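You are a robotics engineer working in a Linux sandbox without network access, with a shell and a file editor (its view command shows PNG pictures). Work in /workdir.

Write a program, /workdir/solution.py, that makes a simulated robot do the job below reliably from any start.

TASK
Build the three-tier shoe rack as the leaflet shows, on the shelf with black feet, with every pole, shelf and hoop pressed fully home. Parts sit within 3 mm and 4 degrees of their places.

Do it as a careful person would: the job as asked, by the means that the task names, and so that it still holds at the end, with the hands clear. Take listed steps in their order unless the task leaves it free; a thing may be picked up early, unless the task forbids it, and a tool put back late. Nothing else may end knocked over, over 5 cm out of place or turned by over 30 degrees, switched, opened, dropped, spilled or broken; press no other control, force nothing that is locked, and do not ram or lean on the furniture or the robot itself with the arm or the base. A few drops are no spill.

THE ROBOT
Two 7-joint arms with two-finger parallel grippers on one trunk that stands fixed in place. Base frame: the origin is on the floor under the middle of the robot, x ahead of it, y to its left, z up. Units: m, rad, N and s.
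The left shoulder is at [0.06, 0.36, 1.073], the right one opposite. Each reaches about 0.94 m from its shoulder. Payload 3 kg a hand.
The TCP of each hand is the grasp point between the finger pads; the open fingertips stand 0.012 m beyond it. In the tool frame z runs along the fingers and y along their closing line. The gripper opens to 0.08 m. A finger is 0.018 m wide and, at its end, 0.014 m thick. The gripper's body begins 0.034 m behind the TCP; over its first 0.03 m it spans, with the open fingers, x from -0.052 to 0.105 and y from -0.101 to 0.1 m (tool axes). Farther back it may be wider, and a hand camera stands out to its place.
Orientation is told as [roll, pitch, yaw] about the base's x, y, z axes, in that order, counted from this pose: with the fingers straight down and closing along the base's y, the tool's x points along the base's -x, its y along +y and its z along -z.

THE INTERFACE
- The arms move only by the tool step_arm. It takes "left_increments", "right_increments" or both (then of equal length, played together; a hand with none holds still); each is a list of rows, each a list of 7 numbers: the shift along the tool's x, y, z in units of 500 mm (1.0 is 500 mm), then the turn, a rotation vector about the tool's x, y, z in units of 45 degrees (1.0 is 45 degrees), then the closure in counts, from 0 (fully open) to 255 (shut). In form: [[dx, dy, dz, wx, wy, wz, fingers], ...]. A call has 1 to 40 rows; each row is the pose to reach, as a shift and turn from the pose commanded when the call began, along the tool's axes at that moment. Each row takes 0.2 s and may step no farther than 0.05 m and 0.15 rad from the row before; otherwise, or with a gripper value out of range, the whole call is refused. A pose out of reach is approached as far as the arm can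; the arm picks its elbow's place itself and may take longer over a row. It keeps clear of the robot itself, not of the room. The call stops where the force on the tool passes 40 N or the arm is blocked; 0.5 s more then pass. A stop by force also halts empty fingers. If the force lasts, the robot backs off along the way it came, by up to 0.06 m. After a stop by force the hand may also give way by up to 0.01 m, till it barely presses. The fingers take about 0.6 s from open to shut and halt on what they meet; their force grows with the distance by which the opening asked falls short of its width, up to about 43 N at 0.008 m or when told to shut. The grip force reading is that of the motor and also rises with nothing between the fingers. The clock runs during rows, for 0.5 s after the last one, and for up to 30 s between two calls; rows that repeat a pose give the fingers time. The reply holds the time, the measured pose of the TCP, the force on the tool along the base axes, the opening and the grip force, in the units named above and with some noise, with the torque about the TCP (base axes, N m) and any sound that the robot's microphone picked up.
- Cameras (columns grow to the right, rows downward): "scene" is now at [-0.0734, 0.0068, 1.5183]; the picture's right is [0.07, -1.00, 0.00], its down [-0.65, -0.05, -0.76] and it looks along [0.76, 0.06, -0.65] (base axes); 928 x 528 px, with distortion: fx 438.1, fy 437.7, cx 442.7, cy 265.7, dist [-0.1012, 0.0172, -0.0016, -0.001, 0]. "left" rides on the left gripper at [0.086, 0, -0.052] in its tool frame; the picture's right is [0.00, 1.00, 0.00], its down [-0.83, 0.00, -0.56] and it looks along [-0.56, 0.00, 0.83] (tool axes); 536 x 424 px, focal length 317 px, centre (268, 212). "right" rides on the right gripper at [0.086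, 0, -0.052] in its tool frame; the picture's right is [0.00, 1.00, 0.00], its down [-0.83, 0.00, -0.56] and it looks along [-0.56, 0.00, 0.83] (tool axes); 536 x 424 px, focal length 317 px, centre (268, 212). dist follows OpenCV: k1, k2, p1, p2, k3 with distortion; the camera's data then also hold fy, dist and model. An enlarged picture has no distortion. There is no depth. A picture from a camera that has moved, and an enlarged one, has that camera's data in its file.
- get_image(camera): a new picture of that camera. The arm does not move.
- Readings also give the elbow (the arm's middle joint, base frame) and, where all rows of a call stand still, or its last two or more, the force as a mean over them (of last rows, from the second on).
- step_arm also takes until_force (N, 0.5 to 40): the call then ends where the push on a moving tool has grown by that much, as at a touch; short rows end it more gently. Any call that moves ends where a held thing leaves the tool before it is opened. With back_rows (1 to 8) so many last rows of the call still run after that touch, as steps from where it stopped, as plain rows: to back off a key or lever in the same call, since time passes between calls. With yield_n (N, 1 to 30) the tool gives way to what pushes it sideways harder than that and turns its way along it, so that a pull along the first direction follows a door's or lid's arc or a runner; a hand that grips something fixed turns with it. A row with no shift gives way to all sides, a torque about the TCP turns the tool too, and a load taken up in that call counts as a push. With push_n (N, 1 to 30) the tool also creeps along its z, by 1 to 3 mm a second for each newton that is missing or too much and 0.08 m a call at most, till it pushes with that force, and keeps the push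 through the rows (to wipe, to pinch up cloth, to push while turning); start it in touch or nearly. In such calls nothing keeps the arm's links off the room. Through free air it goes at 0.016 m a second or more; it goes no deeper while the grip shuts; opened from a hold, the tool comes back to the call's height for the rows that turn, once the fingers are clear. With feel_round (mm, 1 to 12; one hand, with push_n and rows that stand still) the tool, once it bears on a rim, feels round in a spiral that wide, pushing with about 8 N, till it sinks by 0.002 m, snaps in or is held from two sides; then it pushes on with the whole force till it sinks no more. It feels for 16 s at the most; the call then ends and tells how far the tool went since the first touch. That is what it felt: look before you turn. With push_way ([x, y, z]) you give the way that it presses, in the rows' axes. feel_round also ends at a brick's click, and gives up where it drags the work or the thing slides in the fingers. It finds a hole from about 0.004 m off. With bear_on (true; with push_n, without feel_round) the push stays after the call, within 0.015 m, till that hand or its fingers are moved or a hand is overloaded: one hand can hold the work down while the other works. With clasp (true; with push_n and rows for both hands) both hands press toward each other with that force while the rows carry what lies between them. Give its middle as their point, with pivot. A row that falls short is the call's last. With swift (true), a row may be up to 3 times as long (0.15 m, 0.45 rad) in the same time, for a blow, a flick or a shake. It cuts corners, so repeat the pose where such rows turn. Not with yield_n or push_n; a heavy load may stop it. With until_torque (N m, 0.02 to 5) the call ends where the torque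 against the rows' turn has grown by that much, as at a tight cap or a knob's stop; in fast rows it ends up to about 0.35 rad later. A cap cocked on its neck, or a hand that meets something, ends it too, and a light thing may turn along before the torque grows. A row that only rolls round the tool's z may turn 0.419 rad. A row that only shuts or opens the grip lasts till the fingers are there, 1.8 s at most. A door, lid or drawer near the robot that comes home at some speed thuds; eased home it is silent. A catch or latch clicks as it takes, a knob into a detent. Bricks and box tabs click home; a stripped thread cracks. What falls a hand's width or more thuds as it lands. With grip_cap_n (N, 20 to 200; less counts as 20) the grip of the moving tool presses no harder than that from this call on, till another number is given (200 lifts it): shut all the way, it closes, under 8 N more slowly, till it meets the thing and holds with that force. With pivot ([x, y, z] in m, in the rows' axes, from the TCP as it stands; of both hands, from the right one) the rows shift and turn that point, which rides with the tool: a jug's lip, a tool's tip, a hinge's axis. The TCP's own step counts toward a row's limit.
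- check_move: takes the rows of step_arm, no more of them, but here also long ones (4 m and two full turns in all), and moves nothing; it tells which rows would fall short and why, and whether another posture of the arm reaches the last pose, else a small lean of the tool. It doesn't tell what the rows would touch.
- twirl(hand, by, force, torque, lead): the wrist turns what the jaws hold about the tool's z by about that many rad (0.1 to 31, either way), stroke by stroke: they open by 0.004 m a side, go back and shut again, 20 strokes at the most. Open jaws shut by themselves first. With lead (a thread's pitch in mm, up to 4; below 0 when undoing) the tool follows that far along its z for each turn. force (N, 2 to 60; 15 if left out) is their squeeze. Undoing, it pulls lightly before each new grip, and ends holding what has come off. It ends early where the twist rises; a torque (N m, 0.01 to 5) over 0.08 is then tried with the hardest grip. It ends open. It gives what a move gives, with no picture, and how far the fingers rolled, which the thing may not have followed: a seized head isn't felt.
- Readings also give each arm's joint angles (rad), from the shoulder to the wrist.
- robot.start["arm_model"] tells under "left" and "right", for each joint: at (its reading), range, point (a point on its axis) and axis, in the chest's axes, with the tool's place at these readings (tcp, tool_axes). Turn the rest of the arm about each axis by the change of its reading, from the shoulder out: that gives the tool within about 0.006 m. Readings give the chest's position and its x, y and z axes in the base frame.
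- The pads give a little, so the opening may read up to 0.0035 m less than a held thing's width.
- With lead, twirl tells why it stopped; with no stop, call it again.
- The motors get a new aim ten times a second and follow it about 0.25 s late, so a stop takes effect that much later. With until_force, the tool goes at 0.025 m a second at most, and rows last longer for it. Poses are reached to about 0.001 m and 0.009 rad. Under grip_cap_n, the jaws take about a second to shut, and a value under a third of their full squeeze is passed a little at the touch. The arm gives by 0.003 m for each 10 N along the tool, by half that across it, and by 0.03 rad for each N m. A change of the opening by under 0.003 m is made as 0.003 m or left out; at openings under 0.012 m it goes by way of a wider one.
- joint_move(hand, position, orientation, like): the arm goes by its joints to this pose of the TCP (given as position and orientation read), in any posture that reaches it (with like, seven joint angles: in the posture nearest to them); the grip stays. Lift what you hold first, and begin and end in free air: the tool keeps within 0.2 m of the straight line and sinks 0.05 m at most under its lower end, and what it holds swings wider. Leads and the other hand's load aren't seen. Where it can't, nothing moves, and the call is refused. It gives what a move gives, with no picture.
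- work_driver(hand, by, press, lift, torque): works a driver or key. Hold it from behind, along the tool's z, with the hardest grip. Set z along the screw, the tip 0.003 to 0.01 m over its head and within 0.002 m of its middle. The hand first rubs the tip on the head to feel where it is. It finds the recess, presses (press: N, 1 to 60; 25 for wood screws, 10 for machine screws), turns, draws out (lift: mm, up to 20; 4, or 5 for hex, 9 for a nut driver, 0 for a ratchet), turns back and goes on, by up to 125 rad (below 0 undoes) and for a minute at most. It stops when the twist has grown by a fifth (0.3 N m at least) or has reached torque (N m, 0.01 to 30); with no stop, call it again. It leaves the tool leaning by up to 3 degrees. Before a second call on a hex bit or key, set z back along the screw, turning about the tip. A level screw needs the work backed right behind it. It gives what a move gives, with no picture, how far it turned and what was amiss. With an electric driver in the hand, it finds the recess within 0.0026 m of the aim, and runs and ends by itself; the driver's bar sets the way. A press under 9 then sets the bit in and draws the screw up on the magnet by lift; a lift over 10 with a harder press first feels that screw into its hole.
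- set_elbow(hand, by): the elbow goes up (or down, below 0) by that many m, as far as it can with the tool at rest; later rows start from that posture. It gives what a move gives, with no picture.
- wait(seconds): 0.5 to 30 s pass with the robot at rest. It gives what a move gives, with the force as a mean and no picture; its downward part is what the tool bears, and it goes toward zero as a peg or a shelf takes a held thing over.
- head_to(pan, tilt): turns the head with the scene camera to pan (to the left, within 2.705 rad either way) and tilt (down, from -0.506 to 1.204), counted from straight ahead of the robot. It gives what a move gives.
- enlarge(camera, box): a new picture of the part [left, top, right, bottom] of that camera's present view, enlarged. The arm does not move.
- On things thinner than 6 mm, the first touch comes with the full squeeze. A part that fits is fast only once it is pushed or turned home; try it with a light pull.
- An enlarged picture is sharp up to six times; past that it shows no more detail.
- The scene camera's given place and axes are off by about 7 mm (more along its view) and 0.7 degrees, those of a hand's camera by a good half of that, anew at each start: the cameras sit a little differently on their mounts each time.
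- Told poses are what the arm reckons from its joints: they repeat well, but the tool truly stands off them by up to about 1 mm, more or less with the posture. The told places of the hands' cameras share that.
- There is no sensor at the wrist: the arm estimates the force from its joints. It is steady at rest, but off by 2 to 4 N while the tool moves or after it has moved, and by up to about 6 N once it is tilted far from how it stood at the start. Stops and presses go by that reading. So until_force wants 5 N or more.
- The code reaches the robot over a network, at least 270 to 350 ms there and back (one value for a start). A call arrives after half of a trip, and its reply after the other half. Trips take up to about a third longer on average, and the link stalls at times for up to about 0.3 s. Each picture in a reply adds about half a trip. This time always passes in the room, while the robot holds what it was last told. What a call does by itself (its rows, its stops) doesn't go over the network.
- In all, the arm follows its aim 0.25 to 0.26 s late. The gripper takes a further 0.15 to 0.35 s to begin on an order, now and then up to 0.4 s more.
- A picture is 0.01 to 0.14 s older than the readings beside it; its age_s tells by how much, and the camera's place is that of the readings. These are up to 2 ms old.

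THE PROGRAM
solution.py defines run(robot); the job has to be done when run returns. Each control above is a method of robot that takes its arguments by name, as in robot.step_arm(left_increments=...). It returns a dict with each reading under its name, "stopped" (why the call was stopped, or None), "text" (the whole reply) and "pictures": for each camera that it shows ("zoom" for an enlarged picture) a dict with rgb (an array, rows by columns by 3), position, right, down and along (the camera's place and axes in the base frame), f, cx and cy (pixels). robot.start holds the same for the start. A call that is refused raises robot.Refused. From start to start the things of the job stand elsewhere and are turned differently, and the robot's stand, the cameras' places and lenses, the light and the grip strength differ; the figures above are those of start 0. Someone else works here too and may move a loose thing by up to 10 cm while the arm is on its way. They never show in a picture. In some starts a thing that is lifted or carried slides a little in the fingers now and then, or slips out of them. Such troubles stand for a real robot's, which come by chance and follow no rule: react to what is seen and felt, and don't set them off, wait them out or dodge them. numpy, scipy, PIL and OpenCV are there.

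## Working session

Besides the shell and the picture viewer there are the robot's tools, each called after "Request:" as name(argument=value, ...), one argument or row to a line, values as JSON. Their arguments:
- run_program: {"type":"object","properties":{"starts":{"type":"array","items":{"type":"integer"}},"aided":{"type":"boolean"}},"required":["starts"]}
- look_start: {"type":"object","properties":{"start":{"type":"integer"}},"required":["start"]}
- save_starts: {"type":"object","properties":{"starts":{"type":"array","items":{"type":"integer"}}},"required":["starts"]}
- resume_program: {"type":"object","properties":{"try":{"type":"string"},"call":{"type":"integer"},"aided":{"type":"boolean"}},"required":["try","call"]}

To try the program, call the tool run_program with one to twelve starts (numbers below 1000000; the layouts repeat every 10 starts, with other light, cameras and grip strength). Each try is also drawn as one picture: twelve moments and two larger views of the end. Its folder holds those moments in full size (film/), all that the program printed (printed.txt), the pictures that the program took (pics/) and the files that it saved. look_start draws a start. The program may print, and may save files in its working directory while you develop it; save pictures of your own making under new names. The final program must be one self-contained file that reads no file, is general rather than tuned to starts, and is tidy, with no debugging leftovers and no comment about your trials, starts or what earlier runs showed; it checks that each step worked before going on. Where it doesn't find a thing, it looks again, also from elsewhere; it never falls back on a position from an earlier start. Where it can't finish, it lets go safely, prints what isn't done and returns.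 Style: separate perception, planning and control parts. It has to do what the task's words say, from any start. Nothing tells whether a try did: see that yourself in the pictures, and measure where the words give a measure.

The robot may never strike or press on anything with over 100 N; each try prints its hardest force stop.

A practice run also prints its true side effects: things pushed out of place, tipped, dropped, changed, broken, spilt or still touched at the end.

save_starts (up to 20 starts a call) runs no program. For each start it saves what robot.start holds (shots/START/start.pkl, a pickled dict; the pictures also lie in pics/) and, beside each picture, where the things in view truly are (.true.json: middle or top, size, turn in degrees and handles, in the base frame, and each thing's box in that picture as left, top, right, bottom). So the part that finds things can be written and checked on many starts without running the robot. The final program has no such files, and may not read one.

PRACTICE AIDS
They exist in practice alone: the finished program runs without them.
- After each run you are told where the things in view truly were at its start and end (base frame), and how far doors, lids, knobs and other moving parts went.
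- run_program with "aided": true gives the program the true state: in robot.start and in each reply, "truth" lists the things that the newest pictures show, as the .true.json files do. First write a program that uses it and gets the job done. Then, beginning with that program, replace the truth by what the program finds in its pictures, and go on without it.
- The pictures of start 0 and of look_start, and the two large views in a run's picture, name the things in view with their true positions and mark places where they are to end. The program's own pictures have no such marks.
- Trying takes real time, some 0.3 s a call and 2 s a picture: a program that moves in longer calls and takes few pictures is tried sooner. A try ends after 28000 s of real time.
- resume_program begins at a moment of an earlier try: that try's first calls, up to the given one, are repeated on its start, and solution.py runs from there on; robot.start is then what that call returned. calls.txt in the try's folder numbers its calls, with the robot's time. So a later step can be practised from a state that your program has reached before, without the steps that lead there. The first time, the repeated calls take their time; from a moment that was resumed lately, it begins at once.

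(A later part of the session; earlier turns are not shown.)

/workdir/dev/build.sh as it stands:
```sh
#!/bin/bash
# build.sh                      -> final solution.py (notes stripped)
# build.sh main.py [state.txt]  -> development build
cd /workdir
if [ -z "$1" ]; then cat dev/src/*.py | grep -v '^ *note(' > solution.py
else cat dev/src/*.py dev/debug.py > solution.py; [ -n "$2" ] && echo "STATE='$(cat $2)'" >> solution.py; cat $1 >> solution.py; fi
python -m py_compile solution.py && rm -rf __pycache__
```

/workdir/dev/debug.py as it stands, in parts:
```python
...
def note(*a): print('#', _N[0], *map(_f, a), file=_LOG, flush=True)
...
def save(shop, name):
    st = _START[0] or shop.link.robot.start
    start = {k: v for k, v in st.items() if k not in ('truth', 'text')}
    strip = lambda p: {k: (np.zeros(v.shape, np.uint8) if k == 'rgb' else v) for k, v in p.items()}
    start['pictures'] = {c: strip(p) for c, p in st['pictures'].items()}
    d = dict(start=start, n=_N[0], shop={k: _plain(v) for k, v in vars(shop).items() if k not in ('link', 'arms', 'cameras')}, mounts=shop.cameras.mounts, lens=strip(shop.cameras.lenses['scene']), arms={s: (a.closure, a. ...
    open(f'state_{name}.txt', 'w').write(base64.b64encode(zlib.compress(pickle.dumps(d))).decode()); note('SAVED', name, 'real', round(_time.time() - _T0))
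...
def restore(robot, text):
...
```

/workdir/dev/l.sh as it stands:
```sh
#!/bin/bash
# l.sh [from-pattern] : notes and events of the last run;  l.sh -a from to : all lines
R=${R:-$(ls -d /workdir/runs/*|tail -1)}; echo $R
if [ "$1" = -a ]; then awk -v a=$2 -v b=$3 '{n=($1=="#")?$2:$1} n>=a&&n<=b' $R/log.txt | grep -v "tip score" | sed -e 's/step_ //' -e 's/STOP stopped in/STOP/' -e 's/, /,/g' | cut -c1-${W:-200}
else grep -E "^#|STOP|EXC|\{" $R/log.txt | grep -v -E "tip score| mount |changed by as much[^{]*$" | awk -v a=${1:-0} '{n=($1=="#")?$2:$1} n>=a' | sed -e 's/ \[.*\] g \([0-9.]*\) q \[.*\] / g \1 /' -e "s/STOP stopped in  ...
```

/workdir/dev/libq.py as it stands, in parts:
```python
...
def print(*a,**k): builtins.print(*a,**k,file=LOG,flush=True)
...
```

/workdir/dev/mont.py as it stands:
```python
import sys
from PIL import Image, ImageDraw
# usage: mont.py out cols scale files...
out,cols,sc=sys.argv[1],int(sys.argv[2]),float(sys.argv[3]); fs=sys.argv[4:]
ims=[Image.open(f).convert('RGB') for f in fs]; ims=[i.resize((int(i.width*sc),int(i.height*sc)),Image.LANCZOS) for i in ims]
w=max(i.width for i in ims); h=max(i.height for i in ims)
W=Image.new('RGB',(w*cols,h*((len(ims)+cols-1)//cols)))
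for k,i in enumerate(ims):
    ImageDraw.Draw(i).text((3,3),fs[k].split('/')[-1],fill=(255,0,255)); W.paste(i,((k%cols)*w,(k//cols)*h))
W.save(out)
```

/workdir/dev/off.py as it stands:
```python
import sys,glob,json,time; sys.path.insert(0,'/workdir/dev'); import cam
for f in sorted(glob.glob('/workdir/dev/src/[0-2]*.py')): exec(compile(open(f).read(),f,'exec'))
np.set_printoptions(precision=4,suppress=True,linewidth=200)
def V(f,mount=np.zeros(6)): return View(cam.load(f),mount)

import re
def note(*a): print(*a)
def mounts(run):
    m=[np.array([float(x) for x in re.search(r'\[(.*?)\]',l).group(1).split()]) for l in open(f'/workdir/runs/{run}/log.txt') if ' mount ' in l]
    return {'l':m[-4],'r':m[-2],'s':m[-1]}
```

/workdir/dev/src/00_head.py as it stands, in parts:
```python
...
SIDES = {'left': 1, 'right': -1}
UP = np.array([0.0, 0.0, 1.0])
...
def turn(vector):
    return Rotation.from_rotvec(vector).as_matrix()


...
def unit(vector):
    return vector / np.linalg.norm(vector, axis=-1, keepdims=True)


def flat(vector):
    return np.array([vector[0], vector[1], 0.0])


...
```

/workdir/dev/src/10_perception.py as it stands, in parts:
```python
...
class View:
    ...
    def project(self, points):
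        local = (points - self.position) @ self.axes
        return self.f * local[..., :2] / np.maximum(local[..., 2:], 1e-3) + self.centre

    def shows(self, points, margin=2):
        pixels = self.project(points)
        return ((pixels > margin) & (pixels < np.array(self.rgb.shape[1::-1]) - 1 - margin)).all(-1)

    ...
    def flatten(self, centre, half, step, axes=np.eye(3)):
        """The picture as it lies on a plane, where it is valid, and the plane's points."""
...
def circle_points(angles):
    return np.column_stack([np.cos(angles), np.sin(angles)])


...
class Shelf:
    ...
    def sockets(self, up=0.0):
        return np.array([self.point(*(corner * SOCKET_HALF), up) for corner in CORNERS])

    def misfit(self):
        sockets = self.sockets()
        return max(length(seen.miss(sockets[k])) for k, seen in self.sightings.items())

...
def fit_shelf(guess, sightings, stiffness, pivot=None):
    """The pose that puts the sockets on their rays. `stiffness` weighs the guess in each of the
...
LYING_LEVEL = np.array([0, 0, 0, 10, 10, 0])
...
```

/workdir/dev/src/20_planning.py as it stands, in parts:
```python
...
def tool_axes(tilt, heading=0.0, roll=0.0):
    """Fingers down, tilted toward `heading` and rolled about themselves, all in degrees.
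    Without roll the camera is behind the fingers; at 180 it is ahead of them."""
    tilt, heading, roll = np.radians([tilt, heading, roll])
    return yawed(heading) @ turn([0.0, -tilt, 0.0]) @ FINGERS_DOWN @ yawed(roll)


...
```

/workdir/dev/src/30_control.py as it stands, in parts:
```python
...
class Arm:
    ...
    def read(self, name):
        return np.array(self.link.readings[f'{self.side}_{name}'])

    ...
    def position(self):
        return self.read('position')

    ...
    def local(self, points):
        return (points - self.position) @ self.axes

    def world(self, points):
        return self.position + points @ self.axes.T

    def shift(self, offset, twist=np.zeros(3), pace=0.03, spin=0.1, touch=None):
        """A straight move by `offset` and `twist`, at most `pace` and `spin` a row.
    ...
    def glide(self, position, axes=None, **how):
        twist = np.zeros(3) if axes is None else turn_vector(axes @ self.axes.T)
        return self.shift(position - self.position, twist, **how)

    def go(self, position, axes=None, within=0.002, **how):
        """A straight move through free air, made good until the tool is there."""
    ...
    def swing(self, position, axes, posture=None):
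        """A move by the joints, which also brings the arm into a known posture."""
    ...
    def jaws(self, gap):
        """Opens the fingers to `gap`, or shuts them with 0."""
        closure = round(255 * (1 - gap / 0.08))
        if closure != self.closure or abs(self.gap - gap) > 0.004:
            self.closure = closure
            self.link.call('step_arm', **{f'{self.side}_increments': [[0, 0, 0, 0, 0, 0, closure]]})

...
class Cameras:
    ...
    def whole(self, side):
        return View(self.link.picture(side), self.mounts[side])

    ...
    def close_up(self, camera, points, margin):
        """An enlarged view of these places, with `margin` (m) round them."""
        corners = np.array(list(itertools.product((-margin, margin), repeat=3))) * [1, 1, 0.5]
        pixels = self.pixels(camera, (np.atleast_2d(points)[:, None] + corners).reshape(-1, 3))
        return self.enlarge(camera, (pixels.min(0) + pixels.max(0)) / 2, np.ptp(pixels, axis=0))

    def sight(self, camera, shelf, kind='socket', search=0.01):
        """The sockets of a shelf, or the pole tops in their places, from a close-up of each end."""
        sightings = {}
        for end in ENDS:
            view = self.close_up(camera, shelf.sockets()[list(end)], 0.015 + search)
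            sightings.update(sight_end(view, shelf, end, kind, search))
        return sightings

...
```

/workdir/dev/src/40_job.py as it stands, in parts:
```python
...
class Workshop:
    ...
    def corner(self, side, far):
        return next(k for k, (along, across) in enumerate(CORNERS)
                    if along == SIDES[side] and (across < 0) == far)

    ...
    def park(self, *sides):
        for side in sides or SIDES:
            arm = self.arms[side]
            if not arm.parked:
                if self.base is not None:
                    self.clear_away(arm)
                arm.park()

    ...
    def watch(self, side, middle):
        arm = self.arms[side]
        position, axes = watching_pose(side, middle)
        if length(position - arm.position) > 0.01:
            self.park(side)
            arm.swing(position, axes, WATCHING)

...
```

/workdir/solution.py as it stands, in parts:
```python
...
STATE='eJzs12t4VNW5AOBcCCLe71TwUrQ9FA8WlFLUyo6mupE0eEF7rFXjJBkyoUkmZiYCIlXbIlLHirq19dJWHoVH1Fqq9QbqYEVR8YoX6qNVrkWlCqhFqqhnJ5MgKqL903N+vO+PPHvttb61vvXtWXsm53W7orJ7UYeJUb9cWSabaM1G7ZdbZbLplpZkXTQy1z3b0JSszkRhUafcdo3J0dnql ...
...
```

```bash
cd /workdir; cat > dev/m2.py <<'E'
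def run(robot):
    shop = restore(robot, STATE)
    arm = shop.arms['left']
    axes = tool_axes(30, -60)
    arm.jaws(0.04)
    arm.swing(np.array([0.72, 0.42, 1.05]), axes)
    leg = np.array([0.867, 0.27, 0.815])
    for p in ([0.80, 0.43, 0.95], [0.82, 0.38, 0.88], leg - 0.06 * axes[:, 2]):
        arm.go(np.array(p), axes)
        shop.cameras.whole('left')
        shop.cameras.close_up('left', [leg - 0.06 * UP, leg + [0.176, 0, 0.03]], 0.02)
    arm.go(np.array([0.82, 0.38, 0.88]), axes)
    arm.go(np.array([0.84, 0.46, 0.86]), tool_axes(40, -75))
    shop.cameras.whole('left')
    shop.cameras.close_up('left', [leg - 0.03 * UP], 0.04)
    shop.cameras.close_up('scene', [leg - 0.06 * UP, leg + [0.176, 0, 0.03]], 0.02)
    arm.go(np.array([0.72, 0.42, 1.05]), axes)
    arm.park()
    shop.cameras.close_up('scene', [leg - 0.06 * UP, leg + [0.176, 0, 0.03]], 0.02)
    leg = np.array([0.867, -0.34, 0.815])
    shop.cameras.close_up('scene', [leg - 0.06 * UP, leg + [0.176, 0, 0.03]], 0.02)
E
dev/build.sh dev/m2.py runs/027_start4/state_shelf2.txt
```

```text
(no output)
```

Request:
resume_program(
  try="027_start4",
  call=503,
  aided=true,
)

```text
start 4: the program crashed; ended at 869 s after 13 calls; force stops 0; side effects: none; picture: runs/029_start4/film.png
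truly, at the start (base frame, m): footed shelf middle [0.765, -0.035, 0.76], turned -90.0 degrees; grid shelf middle [0.85, 0.422, 0.787], turned 0.0 degrees; wood-topped shelf middle [0.85, -0.492, 0.788], turned 0.0 degrees; copper pole middle [0.63, 0.27, 0.834], turned -90.0 degrees; copper pole middle [0.685, 0.27, 0.834], turned -90.0 degrees; copper pole middle [0.74, 0.27, 0.834], turned -90.0 degrees; copper pole middle [0.795, 0.27, 0.834], turned -90.0 degrees; copper pole middle [0.63, -0.34, 0.834], turned -90.0 degrees; copper pole middle [0.685, -0.34, 0.834], turned -90.0 degrees; copper pole middle [0.74, -0.34, 0.834], turned -90.0 degrees; copper pole middle [0.795, -0.34, 0.834], turned -90.0 degrees; copper hoop middle [0.955, 0.27, 0.802], turned -90.0 degrees; copper hoop middle [0.955, -0.34, 0.802], turned -90.0 degrees; drying block middle [0.835, -0.34, 0.754], turned -90.0 degrees; drying rest middle [0.85, -0.492, 0.762], turned -90.0 degrees; drying block middle [0.835, 0.27, 0.754], turned -90.0 degrees
truly, at the end (base frame, m): footed shelf middle [0.762, -0.034, 0.759], turned -90.0 degrees; grid shelf middle [0.762, -0.034, 0.952], turned -90.0 degrees; wood-topped shelf middle [0.762, -0.034, 1.145], turned 90.0 degrees; copper pole middle [0.849, 0.207, 1.048], turned -95.0 degrees; copper pole middle [0.673, 0.206, 1.048], turned -7.0 degrees; copper pole middle [0.673, 0.206, 0.857], turned -97.0 degrees; copper pole middle [0.849, 0.207, 0.857], turned -120.0 degrees; copper pole middle [0.851, -0.274, 1.048], turned -87.0 degrees; copper pole middle [0.675, -0.275, 1.048], turned -176.0 degrees; copper pole middle [0.675, -0.275, 0.857], turned -87.0 degrees; copper pole middle [0.851, -0.274, 0.857], turned -63.0 degrees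; copper hoop middle [0.955, 0.27, 0.802], turned -90.0 degrees; copper hoop middle [0.955, -0.34, 0.802], turned -90.0 degrees; drying rest middle [0.85, 0.422, 0.762], turned -90.0 degrees; drying block middle [0.835, 0.27, 0.754], turned -90.0 degrees
Traceback (most recent call last):
  File "solution.py", line 1335, in run
    arm.go(np.array([0.84, 0.46, 0.86]), tool_axes(40, -75))
    ~~~~~~^^^^^^^^^^^^^^^^^^^^^^^^^^^^^^^^^^^^^^^^^^^^^^^^^^
  File "solution.py", line 678, in go
    self.glide(position, axes, **how)
    ~~~~~~~~~~^^^^^^^^^^^^^^^^^^^^^^^
  File "solution.py", line 673, in glide
    return self.shift(position - self.position, twist, **how)
           ~~~~~~~~~~^^^^^^^^^^^^^^^^^^^^^^^^^^^^^^^^^^^^^^^^
  File "solution.py", line 666, in shift
    raise Blocked(f'the {self.side} arm was stopped')
<run_path>.Blocked: the left arm was stopped
```

```bash
cd /workdir; R=$(ls -d runs/*|tail -1); ls $R/pics/*.png; python dev/mont.py /tmp/m.png 3 0.85 $(ls $R/pics/*.png | head -8)
```

```text
runs/029_start4/pics/566_left.png
runs/029_start4/pics/567_zoom.png
runs/029_start4/pics/569_left.png
runs/029_start4/pics/570_zoom.png
runs/029_start4/pics/573_left.png
runs/029_start4/pics/574_zoom.png
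```

View /tmp/m.png

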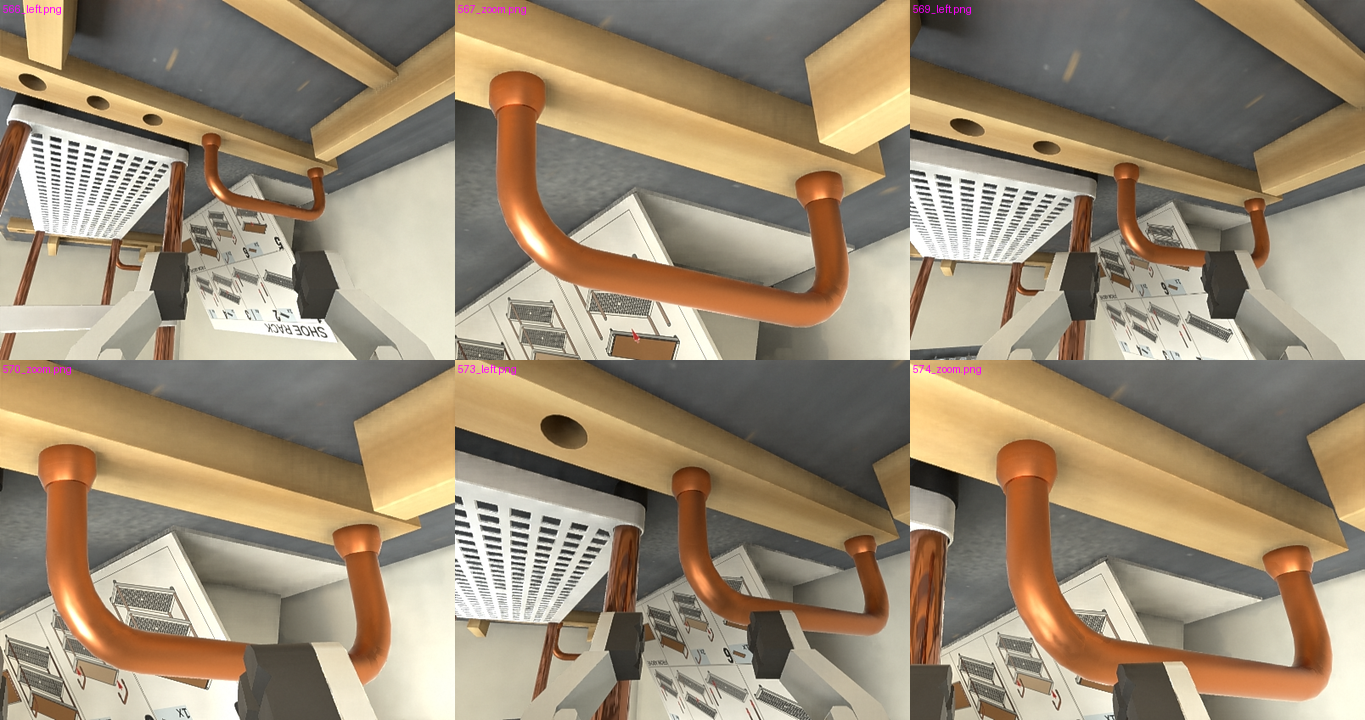

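```bash
cd /workdir; W=330 dev/l.sh -a 503 520 | grep -v "^#"; cat > dev/t9.py <<'E'
exec(open('/workdir/dev/off.py').read())
m=mounts('016_start4'); print(m)
from PIL import Image
out=[]
for f in ('567_zoom','570_zoom','574_zoom'):
    v=V(f'/workdir/runs/029_start4/pics/{f}.png',m['l'])
    img,valid,pts=v.flatten(np.array([0.955,0.27,0.805]),(0.11,0.06),0.0002,np.array([[1,0,0],[0,0,-1],[0,1,0]]).T*1.0)
    img=img.copy()
    for z in np.arange(.75,.861,.01):
        r=int(round((0.865-z)/0.0002)); img[r,::6]=255
    for x in np.arange(.85,1.061,.01):
        c=int(round((x-.845)/0.0002)); img[::6,c]=255
    out.append(img)
Image.fromarray(np.uint8(np.vstack(out[:2]))).save('/tmp/m.png')
E
python dev/t9.py
```

```text
/workdir/runs/029_start4
504 l 853.2 [0.3801,0.4699,1.2499] [-0.003,-0.259,0.002] F [-1.0,0.1,0.8] M [-0.1,0.02,-0.05] g 0.04 q [-0.21,-0.85,-0.11,2.41,-0.01,1.33,-0.29]  
505 joint l 856.1 [0.7201,0.4195,1.0493] [-0.002,-0.523,-1.049] F [-1.3,1.1,2.1] M [-0.07,0.08,-0.14] g 0.04 q [-0.38,0.3,0.21,1.81,0.55,0.93,-1.54]  
506 l 858.0 [0.8001,0.4307,0.9516] [0.002,-0.525,-1.046] F [-1.4,0.6,3.0] M [0.08,0.04,-0.14] g 0.04 q [-0.34,0.66,0.2,1.51,0.5,0.86,-1.54]  
509 l 860.5 [0.8198,0.3799,0.8798] [0.004,-0.525,-1.044] F [-2.6,1.6,2.2] M [-0.02,-0.08,-0.24] g 0.04 q [-0.26,0.81,0.22,1.46,0.49,0.73,-1.52]  
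512 l 863.2 [0.8515,0.2962,0.8665] [-0.005,-0.52,-1.047] F [-1.3,1.0,2.0] M [-0.16,0.17,-0.23] g 0.04 q [-0.13,0.93,0.21,1.29,0.44,0.73,-1.37]  
515 l 865.9 [0.8204,0.3796,0.8802] [0.0,-0.525,-1.049] F [-1.7,-0.6,1.2] M [-0.01,0.17,-0.09] g 0.04 q [-0.28,0.81,0.24,1.46,0.48,0.74,-1.51]  
516 l 868.6 [0.8359,0.4439,0.8612] [0.003,-0.689,-1.3] F [-0.1,0.9,1.4] M [0.0,0.27,-0.11] g 0.04 q [-0.44,1.06,0.33,1.09,0.47,1.06,-1.81] STOP row 4 (left hand): the arm was blocked; the commanded pose is now the measured one {'the left wrist leant on something,up to 35 N': ''}
{'l': array([-0.0048,  0.0037, -0.0012, -0.0015,  0.0002,  0.008 ]), 'r': array([ 0.0062, -0.0011, -0.0082,  0.0032, -0.0003, -0.0045]), 's': array([-0.0021,  0.0023,  0.0083,  0.0107,  0.0041, -0.0107])}
```

View /tmp/m.png

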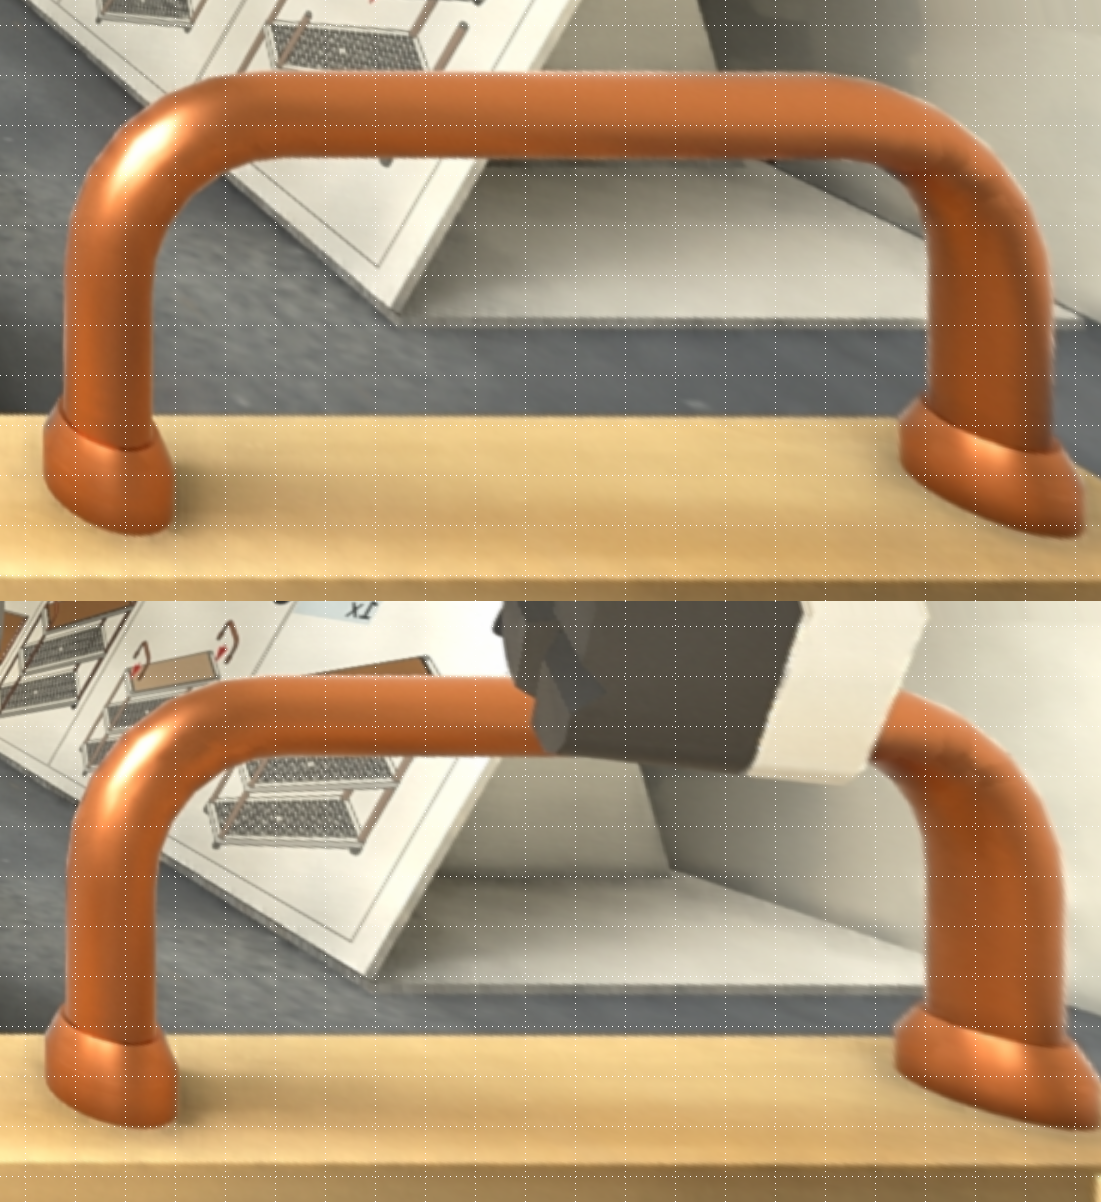

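```bash
cd /workdir
cat > dev/m2.py <<'E'
def run(robot):
    shop = restore(robot, STATE)
    cams = shop.cameras
    for side, leg in (('left', np.array([0.867, 0.27, 0.805])),):
        arm = shop.arms[side]; other = 'right' if side == 'left' else 'left'; sg = SIDES[side]
        deck = shop.deck()
        shop.watch(other, deck.middle + [0, 0.05 * sg, -0.03])
        deck = fit_shelf(deck, cams.sight(other, deck), LYING_LEVEL); note('deck', deck.middle, deck.axes[:, 0], deck.misfit())
        axes = tool_axes(35, -55 * sg)
        arm.jaws(0.036)
        arm.swing(np.array([0.72, 0.40 * sg, 1.05]), axes)
        grip = leg - 0.002 * unit(flat(axes[:, 2]))
        arm.go(grip - 0.12 * axes[:, 2] + [0, 0.02 * sg, 0], axes)
        cams.whole(side)
        arm.go(grip - 0.06 * axes[:, 2], axes, within=0.0006)
        cams.whole(side)
        note(arm.glide(grip, pace=0.005, touch=8))
        arm.jaws(0); note('gap', arm.gap)
        tips = arm.local(np.array([leg - 0.053 * UP, leg + [0.176, 0, -0.053]]))
        cams.whole(side)
        note(arm.shift(0.028 * UP, pace=0.004, touch=10))
        cams.whole(side)
        near, far = deck.sockets()[[shop.corner(side, False), shop.corner(side, True)]]
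        lane = near[1] + 0.085 * sg
        arm.glide(np.array([arm.position[0] - 0.03, lane, 0.85]))
        arm.glide(np.array([near[0], lane, near[2] + 0.053 + 0.045]))
        for h in (0.03, 0.012):
            arm.go(arm.position + near + h * UP - arm.world(tips[0]), axes)
            cams.whole(side); cams.whole(other)
            cams.close_up(other, [near, far, near + 0.11 * UP, far + 0.11 * UP], 0.02)
            cams.close_up(other, [near, far], 0.025)
            cams.close_up(side, [near], 0.03); cams.close_up(side, [far], 0.03)
            cams.close_up('scene', [near, far], 0.03)
    save(shop, 'hoop_hover')
E
dev/build.sh dev/m2.py runs/027_start4/state_shelf2.txt
```

```text
(no output)
```

Request:
resume_program(
  try="027_start4",
  call=503,
  aided=true,
)

```text
start 4: the program ran to its end; ended at 892 s after 34 calls; force stops 0; side effects: sr hoop1 is still touched; picture: runs/030_start4/film.png
truly, at the start (base frame, m): footed shelf middle [0.765, -0.035, 0.76], turned -90.0 degrees; grid shelf middle [0.85, 0.422, 0.787], turned 0.0 degrees; wood-topped shelf middle [0.85, -0.492, 0.788], turned 0.0 degrees; copper pole middle [0.63, 0.27, 0.834], turned -90.0 degrees; copper pole middle [0.685, 0.27, 0.834], turned -90.0 degrees; copper pole middle [0.74, 0.27, 0.834], turned -90.0 degrees; copper pole middle [0.795, 0.27, 0.834], turned -90.0 degrees; copper pole middle [0.63, -0.34, 0.834], turned -90.0 degrees; copper pole middle [0.685, -0.34, 0.834], turned -90.0 degrees; copper pole middle [0.74, -0.34, 0.834], turned -90.0 degrees; copper pole middle [0.795, -0.34, 0.834], turned -90.0 degrees; copper hoop middle [0.955, 0.27, 0.802], turned -90.0 degrees; copper hoop middle [0.955, -0.34, 0.802], turned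 -90.0 degrees; drying block middle [0.835, -0.34, 0.754], turned -90.0 degrees; drying rest middle [0.85, -0.492, 0.762], turned -90.0 degrees; drying block middle [0.835, 0.27, 0.754], turned -90.0 degrees
truly, at the end (base frame, m): footed shelf middle [0.762, -0.034, 0.759], turned -90.0 degrees; grid shelf middle [0.762, -0.034, 0.952], turned -90.0 degrees; wood-topped shelf middle [0.762, -0.034, 1.145], turned 90.0 degrees; copper pole middle [0.849, 0.207, 1.048], turned -95.0 degrees; copper pole middle [0.673, 0.206, 1.048], turned -7.0 degrees; copper pole middle [0.673, 0.206, 0.857], turned -97.0 degrees; copper pole middle [0.849, 0.207, 0.857], turned -120.0 degrees; copper pole middle [0.851, -0.274, 1.048], turned -87.0 degrees; copper pole middle [0.675, -0.275, 1.048], turned -176.0 degrees; copper pole middle [0.675, -0.275, 0.857], turned -87.0 degrees; copper pole middle [0.851, -0.274, 0.857], turned -63.0 degrees; copper hoop middle [0.759, 0.208, 1.226], turned -90.0 degrees
```

```bash
cd /workdir; R=$(ls -d runs/*|tail -1); W=200 dev/l.sh -a 503 560; ls $R/pics/*.png | wc -l; python dev/mont.py /tmp/m.png 4 0.7 $(ls $R/pics/*.png | sed -n '3,6p;14,19p')
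```

```text
/workdir/runs/030_start4
504 joint r 855.4 [0.5336,0.0004,1.4526] [0.007,1.115,-3.134] F [4.3,-0.6,-2.9] M [0.04,-0.04,0.21] g 0.0 q [-0.18,-0.34,0.78,1.75,-0.56,0.77,-2.23]  
# 506 deck [ 0.761  -0.0314  1.1634] [-0.0021  1.      0.    ] 0.0003
507 l 858.4 [0.3801,0.4699,1.2499] [-0.003,-0.259,0.002] F [-0.2,0.0,1.0] M [-0.11,0.13,0.01] g 0.0359 q [-0.21,-0.85,-0.11,2.41,-0.01,1.33,-0.29]  
508 joint l 861.3 [0.72,0.4001,1.0503] [-0.005,-0.607,-0.958] F [-1.7,0.3,2.2] M [0.1,0.09,-0.11] g 0.0359 q [-0.6,0.28,0.48,1.9,0.59,0.8,-1.49]  
509 l 863.5 [0.8275,0.3476,0.9036] [0.005,-0.612,-0.962] F [-2.1,0.7,2.9] M [-0.11,0.11,-0.02] g 0.0359 q [-0.37,0.79,0.41,1.52,0.43,0.6,-1.41]  
511 l 865.5 [0.8456,0.3,0.855] [0.003,-0.611,-0.962] F [-0.8,-0.1,1.6] M [0.01,0.02,-0.06] g 0.0359 q [-0.27,0.93,0.39,1.41,0.4,0.54,-1.36]  
512 l 866.6 [0.8464,0.2999,0.8534] [0.002,-0.611,-0.96] F [-1.5,0.7,2.0] M [-0.02,0.04,-0.13] g 0.0359 q [-0.27,0.94,0.39,1.41,0.4,0.54,-1.36]  
513 l 867.6 [0.8466,0.2999,0.8548] [0.002,-0.612,-0.96] F [-1.0,0.2,1.8] M [0.07,0.11,-0.11] g 0.0359 q [-0.27,0.93,0.39,1.41,0.4,0.55,-1.36]  
515 l 871.6 [0.8646,0.2717,0.8046] [0.002,-0.611,-0.96] F [-1.6,0.2,1.9] M [-0.08,0.19,-0.19] g 0.0359 q [-0.2,1.1,0.37,1.24,0.37,0.53,-1.33]  
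# 515 True
516 l 873.3 [0.8647,0.2714,0.8041] [-0.005,-0.618,-0.957] F [-1.6,0.1,2.3] M [-0.07,0.19,-0.11] g 0.0156 q [-0.2,1.1,0.38,1.24,0.38,0.53,-1.33]  
# 516 gap 0.0156
518 l 876.0 [0.8649,0.2705,0.8326] [-0.005,-0.618,-0.957] F [-2.6,0.2,0.7] M [-0.12,0.05,-0.02] g 0.0156 q [-0.21,1.04,0.38,1.27,0.38,0.55,-1.31]  
# 518 True
520 l 878.0 [0.835,0.2945,0.8497] [-0.005,-0.618,-0.955] F [-1.0,0.3,1.3] M [-0.04,0.41,-0.23] g 0.0156 q [-0.29,0.92,0.42,1.47,0.41,0.51,-1.37]  
521 l 881.8 [0.6738,0.293,1.2626] [-0.005,-0.616,-0.956] F [-1.8,-0.5,1.3] M [0.01,0.04,0.06] g 0.0156 q [-0.51,-0.04,0.48,1.77,0.59,1.12,-1.17]  
522 l 883.2 [0.6702,0.2101,1.2451] [0.0,-0.611,-0.958] F [-0.9,0.7,1.8] M [0.06,0.19,-0.13] g 0.0156 q [-0.42,-0.04,0.55,1.82,0.56,0.98,-1.05]  
530 l 888.0 [0.67,0.2104,1.2271] [0.0,-0.611,-0.958] F [-1.0,0.7,2.1] M [-0.01,0.38,-0.22] g 0.0156 q [-0.42,-0.04,0.55,1.87,0.57,0.95,-1.07]  
# 537 SAVED hoop_hover real 41
20
```

View /tmp/m.png

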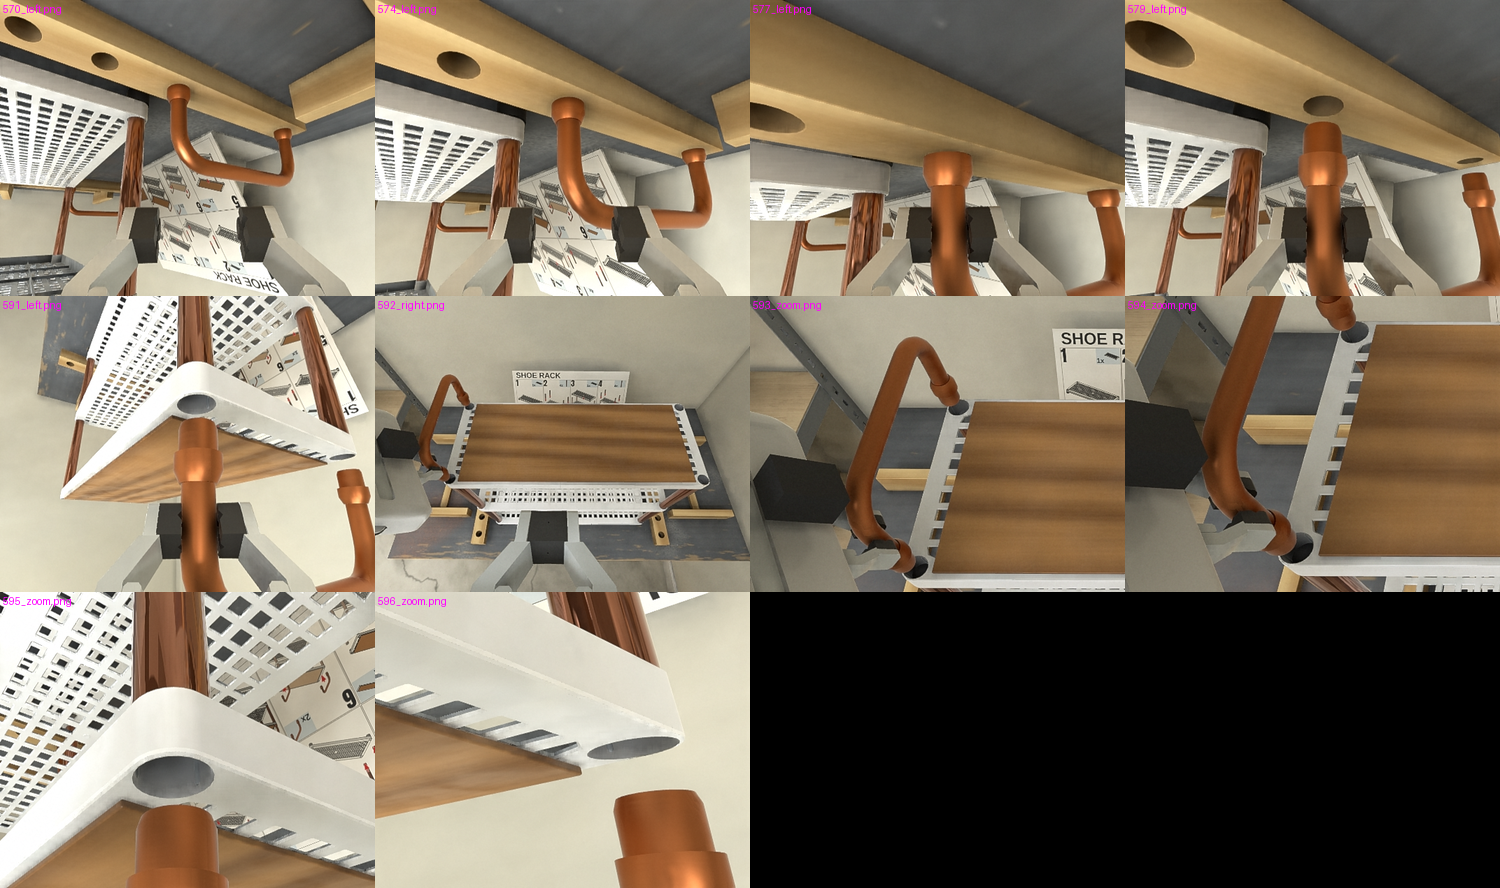

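```bash
cd /workdir; cat > dev/t10.py <<'E'
exec(open('/workdir/dev/off.py').read())
from PIL import Image
m=mounts('016_start4')
def rows(P):
    H,B,r,rc,rt,re,ze,L=P
    out=[]
    for tag,(low,high,rad) in enumerate(((0.004,0.013,rt),(0.018,0.0221,rc),(0.031,0.056,r))):
        out+=[(L,0,z,0,0,1,rad) for z in np.arange(low,high,0.002)]
    out+=[(L-B*(1-np.cos(a)),0,H-B+B*np.sin(a),-np.sin(a),0,np.cos(a),r) for a in np.linspace(0,np.pi/2,16)]
    out+=[(x,0,H,-1,0,0,r) for x in np.arange(0.003,0.055,0.005)]
    out=np.array(out); return np.vstack([out,out*[-1,1,1,-1,1,1,1]])
def outline(P,eye,tips=True):
    S=rows(P); c,t,r=S[:,:3],S[:,3:6],S[:,6:]
    to=eye-c; to-=t*(to*t).sum(1,keepdims=True); cos=r/np.linalg.norm(to,axis=1,keepdims=True); to=unit(to)
    N=[cos*to+s*np.sqrt(1-cos**2)*np.cross(t,to) for s in (1,-1)]; X=[c+r*n for n in N]
    if tips:
      for s in (-1,1):
        tip=np.array([s*P[7],0,P[6]]); b=np.arctan2(eye[1],eye[0]-tip[0])+np.linspace(-.9,.9,12)
        rad=np.column_stack([circle_points(b),0*b]); x=tip+P[5]*rad
        N.append(unit(np.cross(eye-x,np.cross(UP,rad)))); X.append(x)
        N[-1]*=np.sign(-N[-1][:,2:])
    return np.vstack(X),np.vstack(N)
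def edges(v,X,N,search):
    px=np.linalg.norm(X-v.position,axis=1)/v.f
    g=np.maximum(px,0.00015)[:,None]
    off=np.linspace(-search,search,81)[None]
    def samp(o):
        p=X[:,None]+N[:,None]*o[...,None]; return cv2.remap(img,np.float32(v.project(p)),None,cv2.INTER_LINEAR),v.shows(p)
    img=cv2.GaussianBlur(v.rgb,(0,0),0.7)
    tint=lambda a: np.log((a[...,0]+8)/(a[...,1]+8))
    step=tint(samp(off-3*g)[0])-tint(samp(off+3*g)[0])
    sc=np.linalg.norm(samp(off-g)[0]-samp(off+g)[0],axis=-1)*np.clip(step-0.05,0,0.2)*samp(off+3*g)[1]*samp(off-3*g)[1]
    k=sc.argmax(1); good=(sc.max(1)>1.0)&(k>0)&(k<80)
    return off[0,k],good
P0=np.array([0.0905,0.032,0.008,0.0115,0.0099,0.009,0.0,0.088])
D='/workdir/runs/030_start4/pics/'
sets=[('block',[('029','567_zoom','l'),('029','570_zoom','l'),('029','574_zoom','l'),('030','570_left','l'),('030','574_left','l')],np.array([.955,.27,.752]),False),
      ('hover',[('030','591_left','l'),('030','593_zoom','r'),('030','594_zoom','r'),('030','595_zoom','l'),('030','596_zoom','l')],np.array([.759,.208,1.1755]),True)]
views=[[V(f'/workdir/runs/{r}_start4/pics/{f}.png',m[c]) for r,f,c in s[1]] for s in sets]
x=np.r_[P0,np.zeros(15)]
def pose(x,i): return sets[i][2]+x[8+6*i:11+6*i],turn(x[11+6*i:14+6*i])
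for search in (0.005,0.003,0.0015,0.001,0.001):
    obs=[]
    for i in range(2):
        for j,v in enumerate(views[i]):
            c,R=pose(x,i); c=c+(x[20:] if sets[i][1][j][2]=='r' else 0); eye=(v.position-c)@R
            X,N=outline(x[:8],eye,sets[i][3]); X=c+X@R.T; N=N@R.T
            o,good=edges(v,X,N,search)
            if i==0: good&=X[:,2]>0.769
            obs.append((i,j,eye,X+N*o[:,None],N,good))
    def res(x,split=False):
        out=[]
        for i,j,eye,E,N,good in obs:
            c,R=pose(x,i); c=c+(x[20:] if sets[i][1][j][2]=='r' else 0)
            X,_=outline(x[:8],eye,sets[i][3]); out.append((((c+X@R.T)-E)*N).sum(1)[good])
        return out if split else np.concatenate(out+[(x[:8]-P0)*[.01,.01,.01,.01,.01,.01,.01,100],x[20:]*.1])
    x=least_squares(res,x,loss='cauchy',f_scale=0.0002,x_scale=0.001).x
    print(search,(x[:8]*1e3).round(2),(x[8:]*1e3).round(1)); print('   ',[(len(r),round(np.median(np.abs(r))*1e3,2)) for r in res(x,True)])
out=[]
for (i,j,eye,E,N,good) in obs:
    v=views[i][j]; im=cv2.resize(np.uint8(v.rgb),None,fx=1,fy=1)
    c,R=pose(x,i); c=c+(x[20:] if sets[i][1][j][2]=='r' else 0); X,_=outline(x[:8],eye,sets[i][3]); X=c+X@R.T
    for p,g in zip(v.project(X),good): cv2.circle(im,tuple(np.int32(np.clip(p,-999,9999)*16)),20,(0,255,0) if g else (0,0,255),-1,cv2.LINE_AA,4)
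    out.append(im)
Image.fromarray(np.vstack([np.hstack([out[0],out[5],out[6]]),np.hstack([out[7],out[8],out[9]])])).save('/tmp/m.png')
E
python dev/t10.py
```

```text
0.005 [99.57 33.06  7.73 11.5   9.39  8.14  8.32 88.  ] [-0.9  0.6 -9.2  0.   3.  -0.   0.3  1.7 -9.2 26.1 -4.4  3.4  0.   1.9  2.4]
    [(172, np.float64(0.26)), (143, np.float64(0.23)), (165, np.float64(0.16)), (172, np.float64(0.24)), (157, np.float64(0.23)), (143, np.float64(0.13)), (199, np.float64(0.18)), (135, np.float64(0.2)), (22, np.float64(0.09)), (27, np.float64(0.13))]
0.003 [97.72 33.11  7.75  9.57  8.85  8.88  6.64 88.  ] [-0.7  0.4 -7.3 -1.   2.   1.2  0.1  2.2 -7.1 32.4 -1.6  3.5 -0.3  1.5  2.7]
    [(150, np.float64(0.29)), (119, np.float64(0.21)), (143, np.float64(0.2)), (150, np.float64(0.29)), (138, np.float64(0.24)), (129, np.float64(0.13)), (192, np.float64(0.17)), (136, np.float64(0.21)), (26, np.float64(0.2)), (24, np.float64(0.12))]
0.0015 [89.41 33.05  7.74  9.55  9.15  8.63 -1.77 88.  ] [-0.7  0.4  0.9 -0.6  2.   1.2  0.2  1.8  1.1 30.9 -2.5  3.4 -0.4  1.5  2.8]
    [(153, np.float64(0.31)), (119, np.float64(0.2)), (144, np.float64(0.19)), (152, np.float64(0.25)), (135, np.float64(0.21)), (124, np.float64(0.14)), (183, np.float64(0.2)), (125, np.float64(0.2)), (24, np.float64(0.12)), (26, np.float64(0.12))]
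0.001 [91.9  32.98  7.72 10.46  9.55  8.89  0.69 88.  ] [-0.8  0.4 -1.5 -1.4  2.6  0.7  0.3  1.9 -1.3 33.2 -1.9  3.7 -0.3  1.8  2.6]
    [(160, np.float64(0.31)), (129, np.float64(0.21)), (152, np.float64(0.17)), (159, np.float64(0.24)), (143, np.float64(0.2)), (124, np.float64(0.12)), (173, np.float64(0.14)), (115, np.float64(0.16)), (22, np.float64(0.1)), (22, np.float64(0.1))]
0.001 [88.79 32.98  7.72 11.32  9.49  8.79 -2.43 88.  ] [-0.8  0.4  1.6 -1.   2.3  0.6  0.3  1.8  1.8 32.6 -2.3  3.6 -0.3  1.8  2.6]
    [(162, np.float64(0.29)), (132, np.float64(0.18)), (153, np.float64(0.17)), (159, np.float64(0.24)), (147, np.float64(0.21)), (129, np.float64(0.11)), (177, np.float64(0.13)), (117, np.float64(0.18)), (22, np.float64(0.09)), (22, np.float64(0.11))]/workdir/dev/t10.py:15: RuntimeWarning: invalid value encountered in sqrt
  N=[cos*to+s*np.sqrt(1-cos**2)*np.cross(t,to) for s in (1,-1)]; X=[c+r*n for n in N]
```

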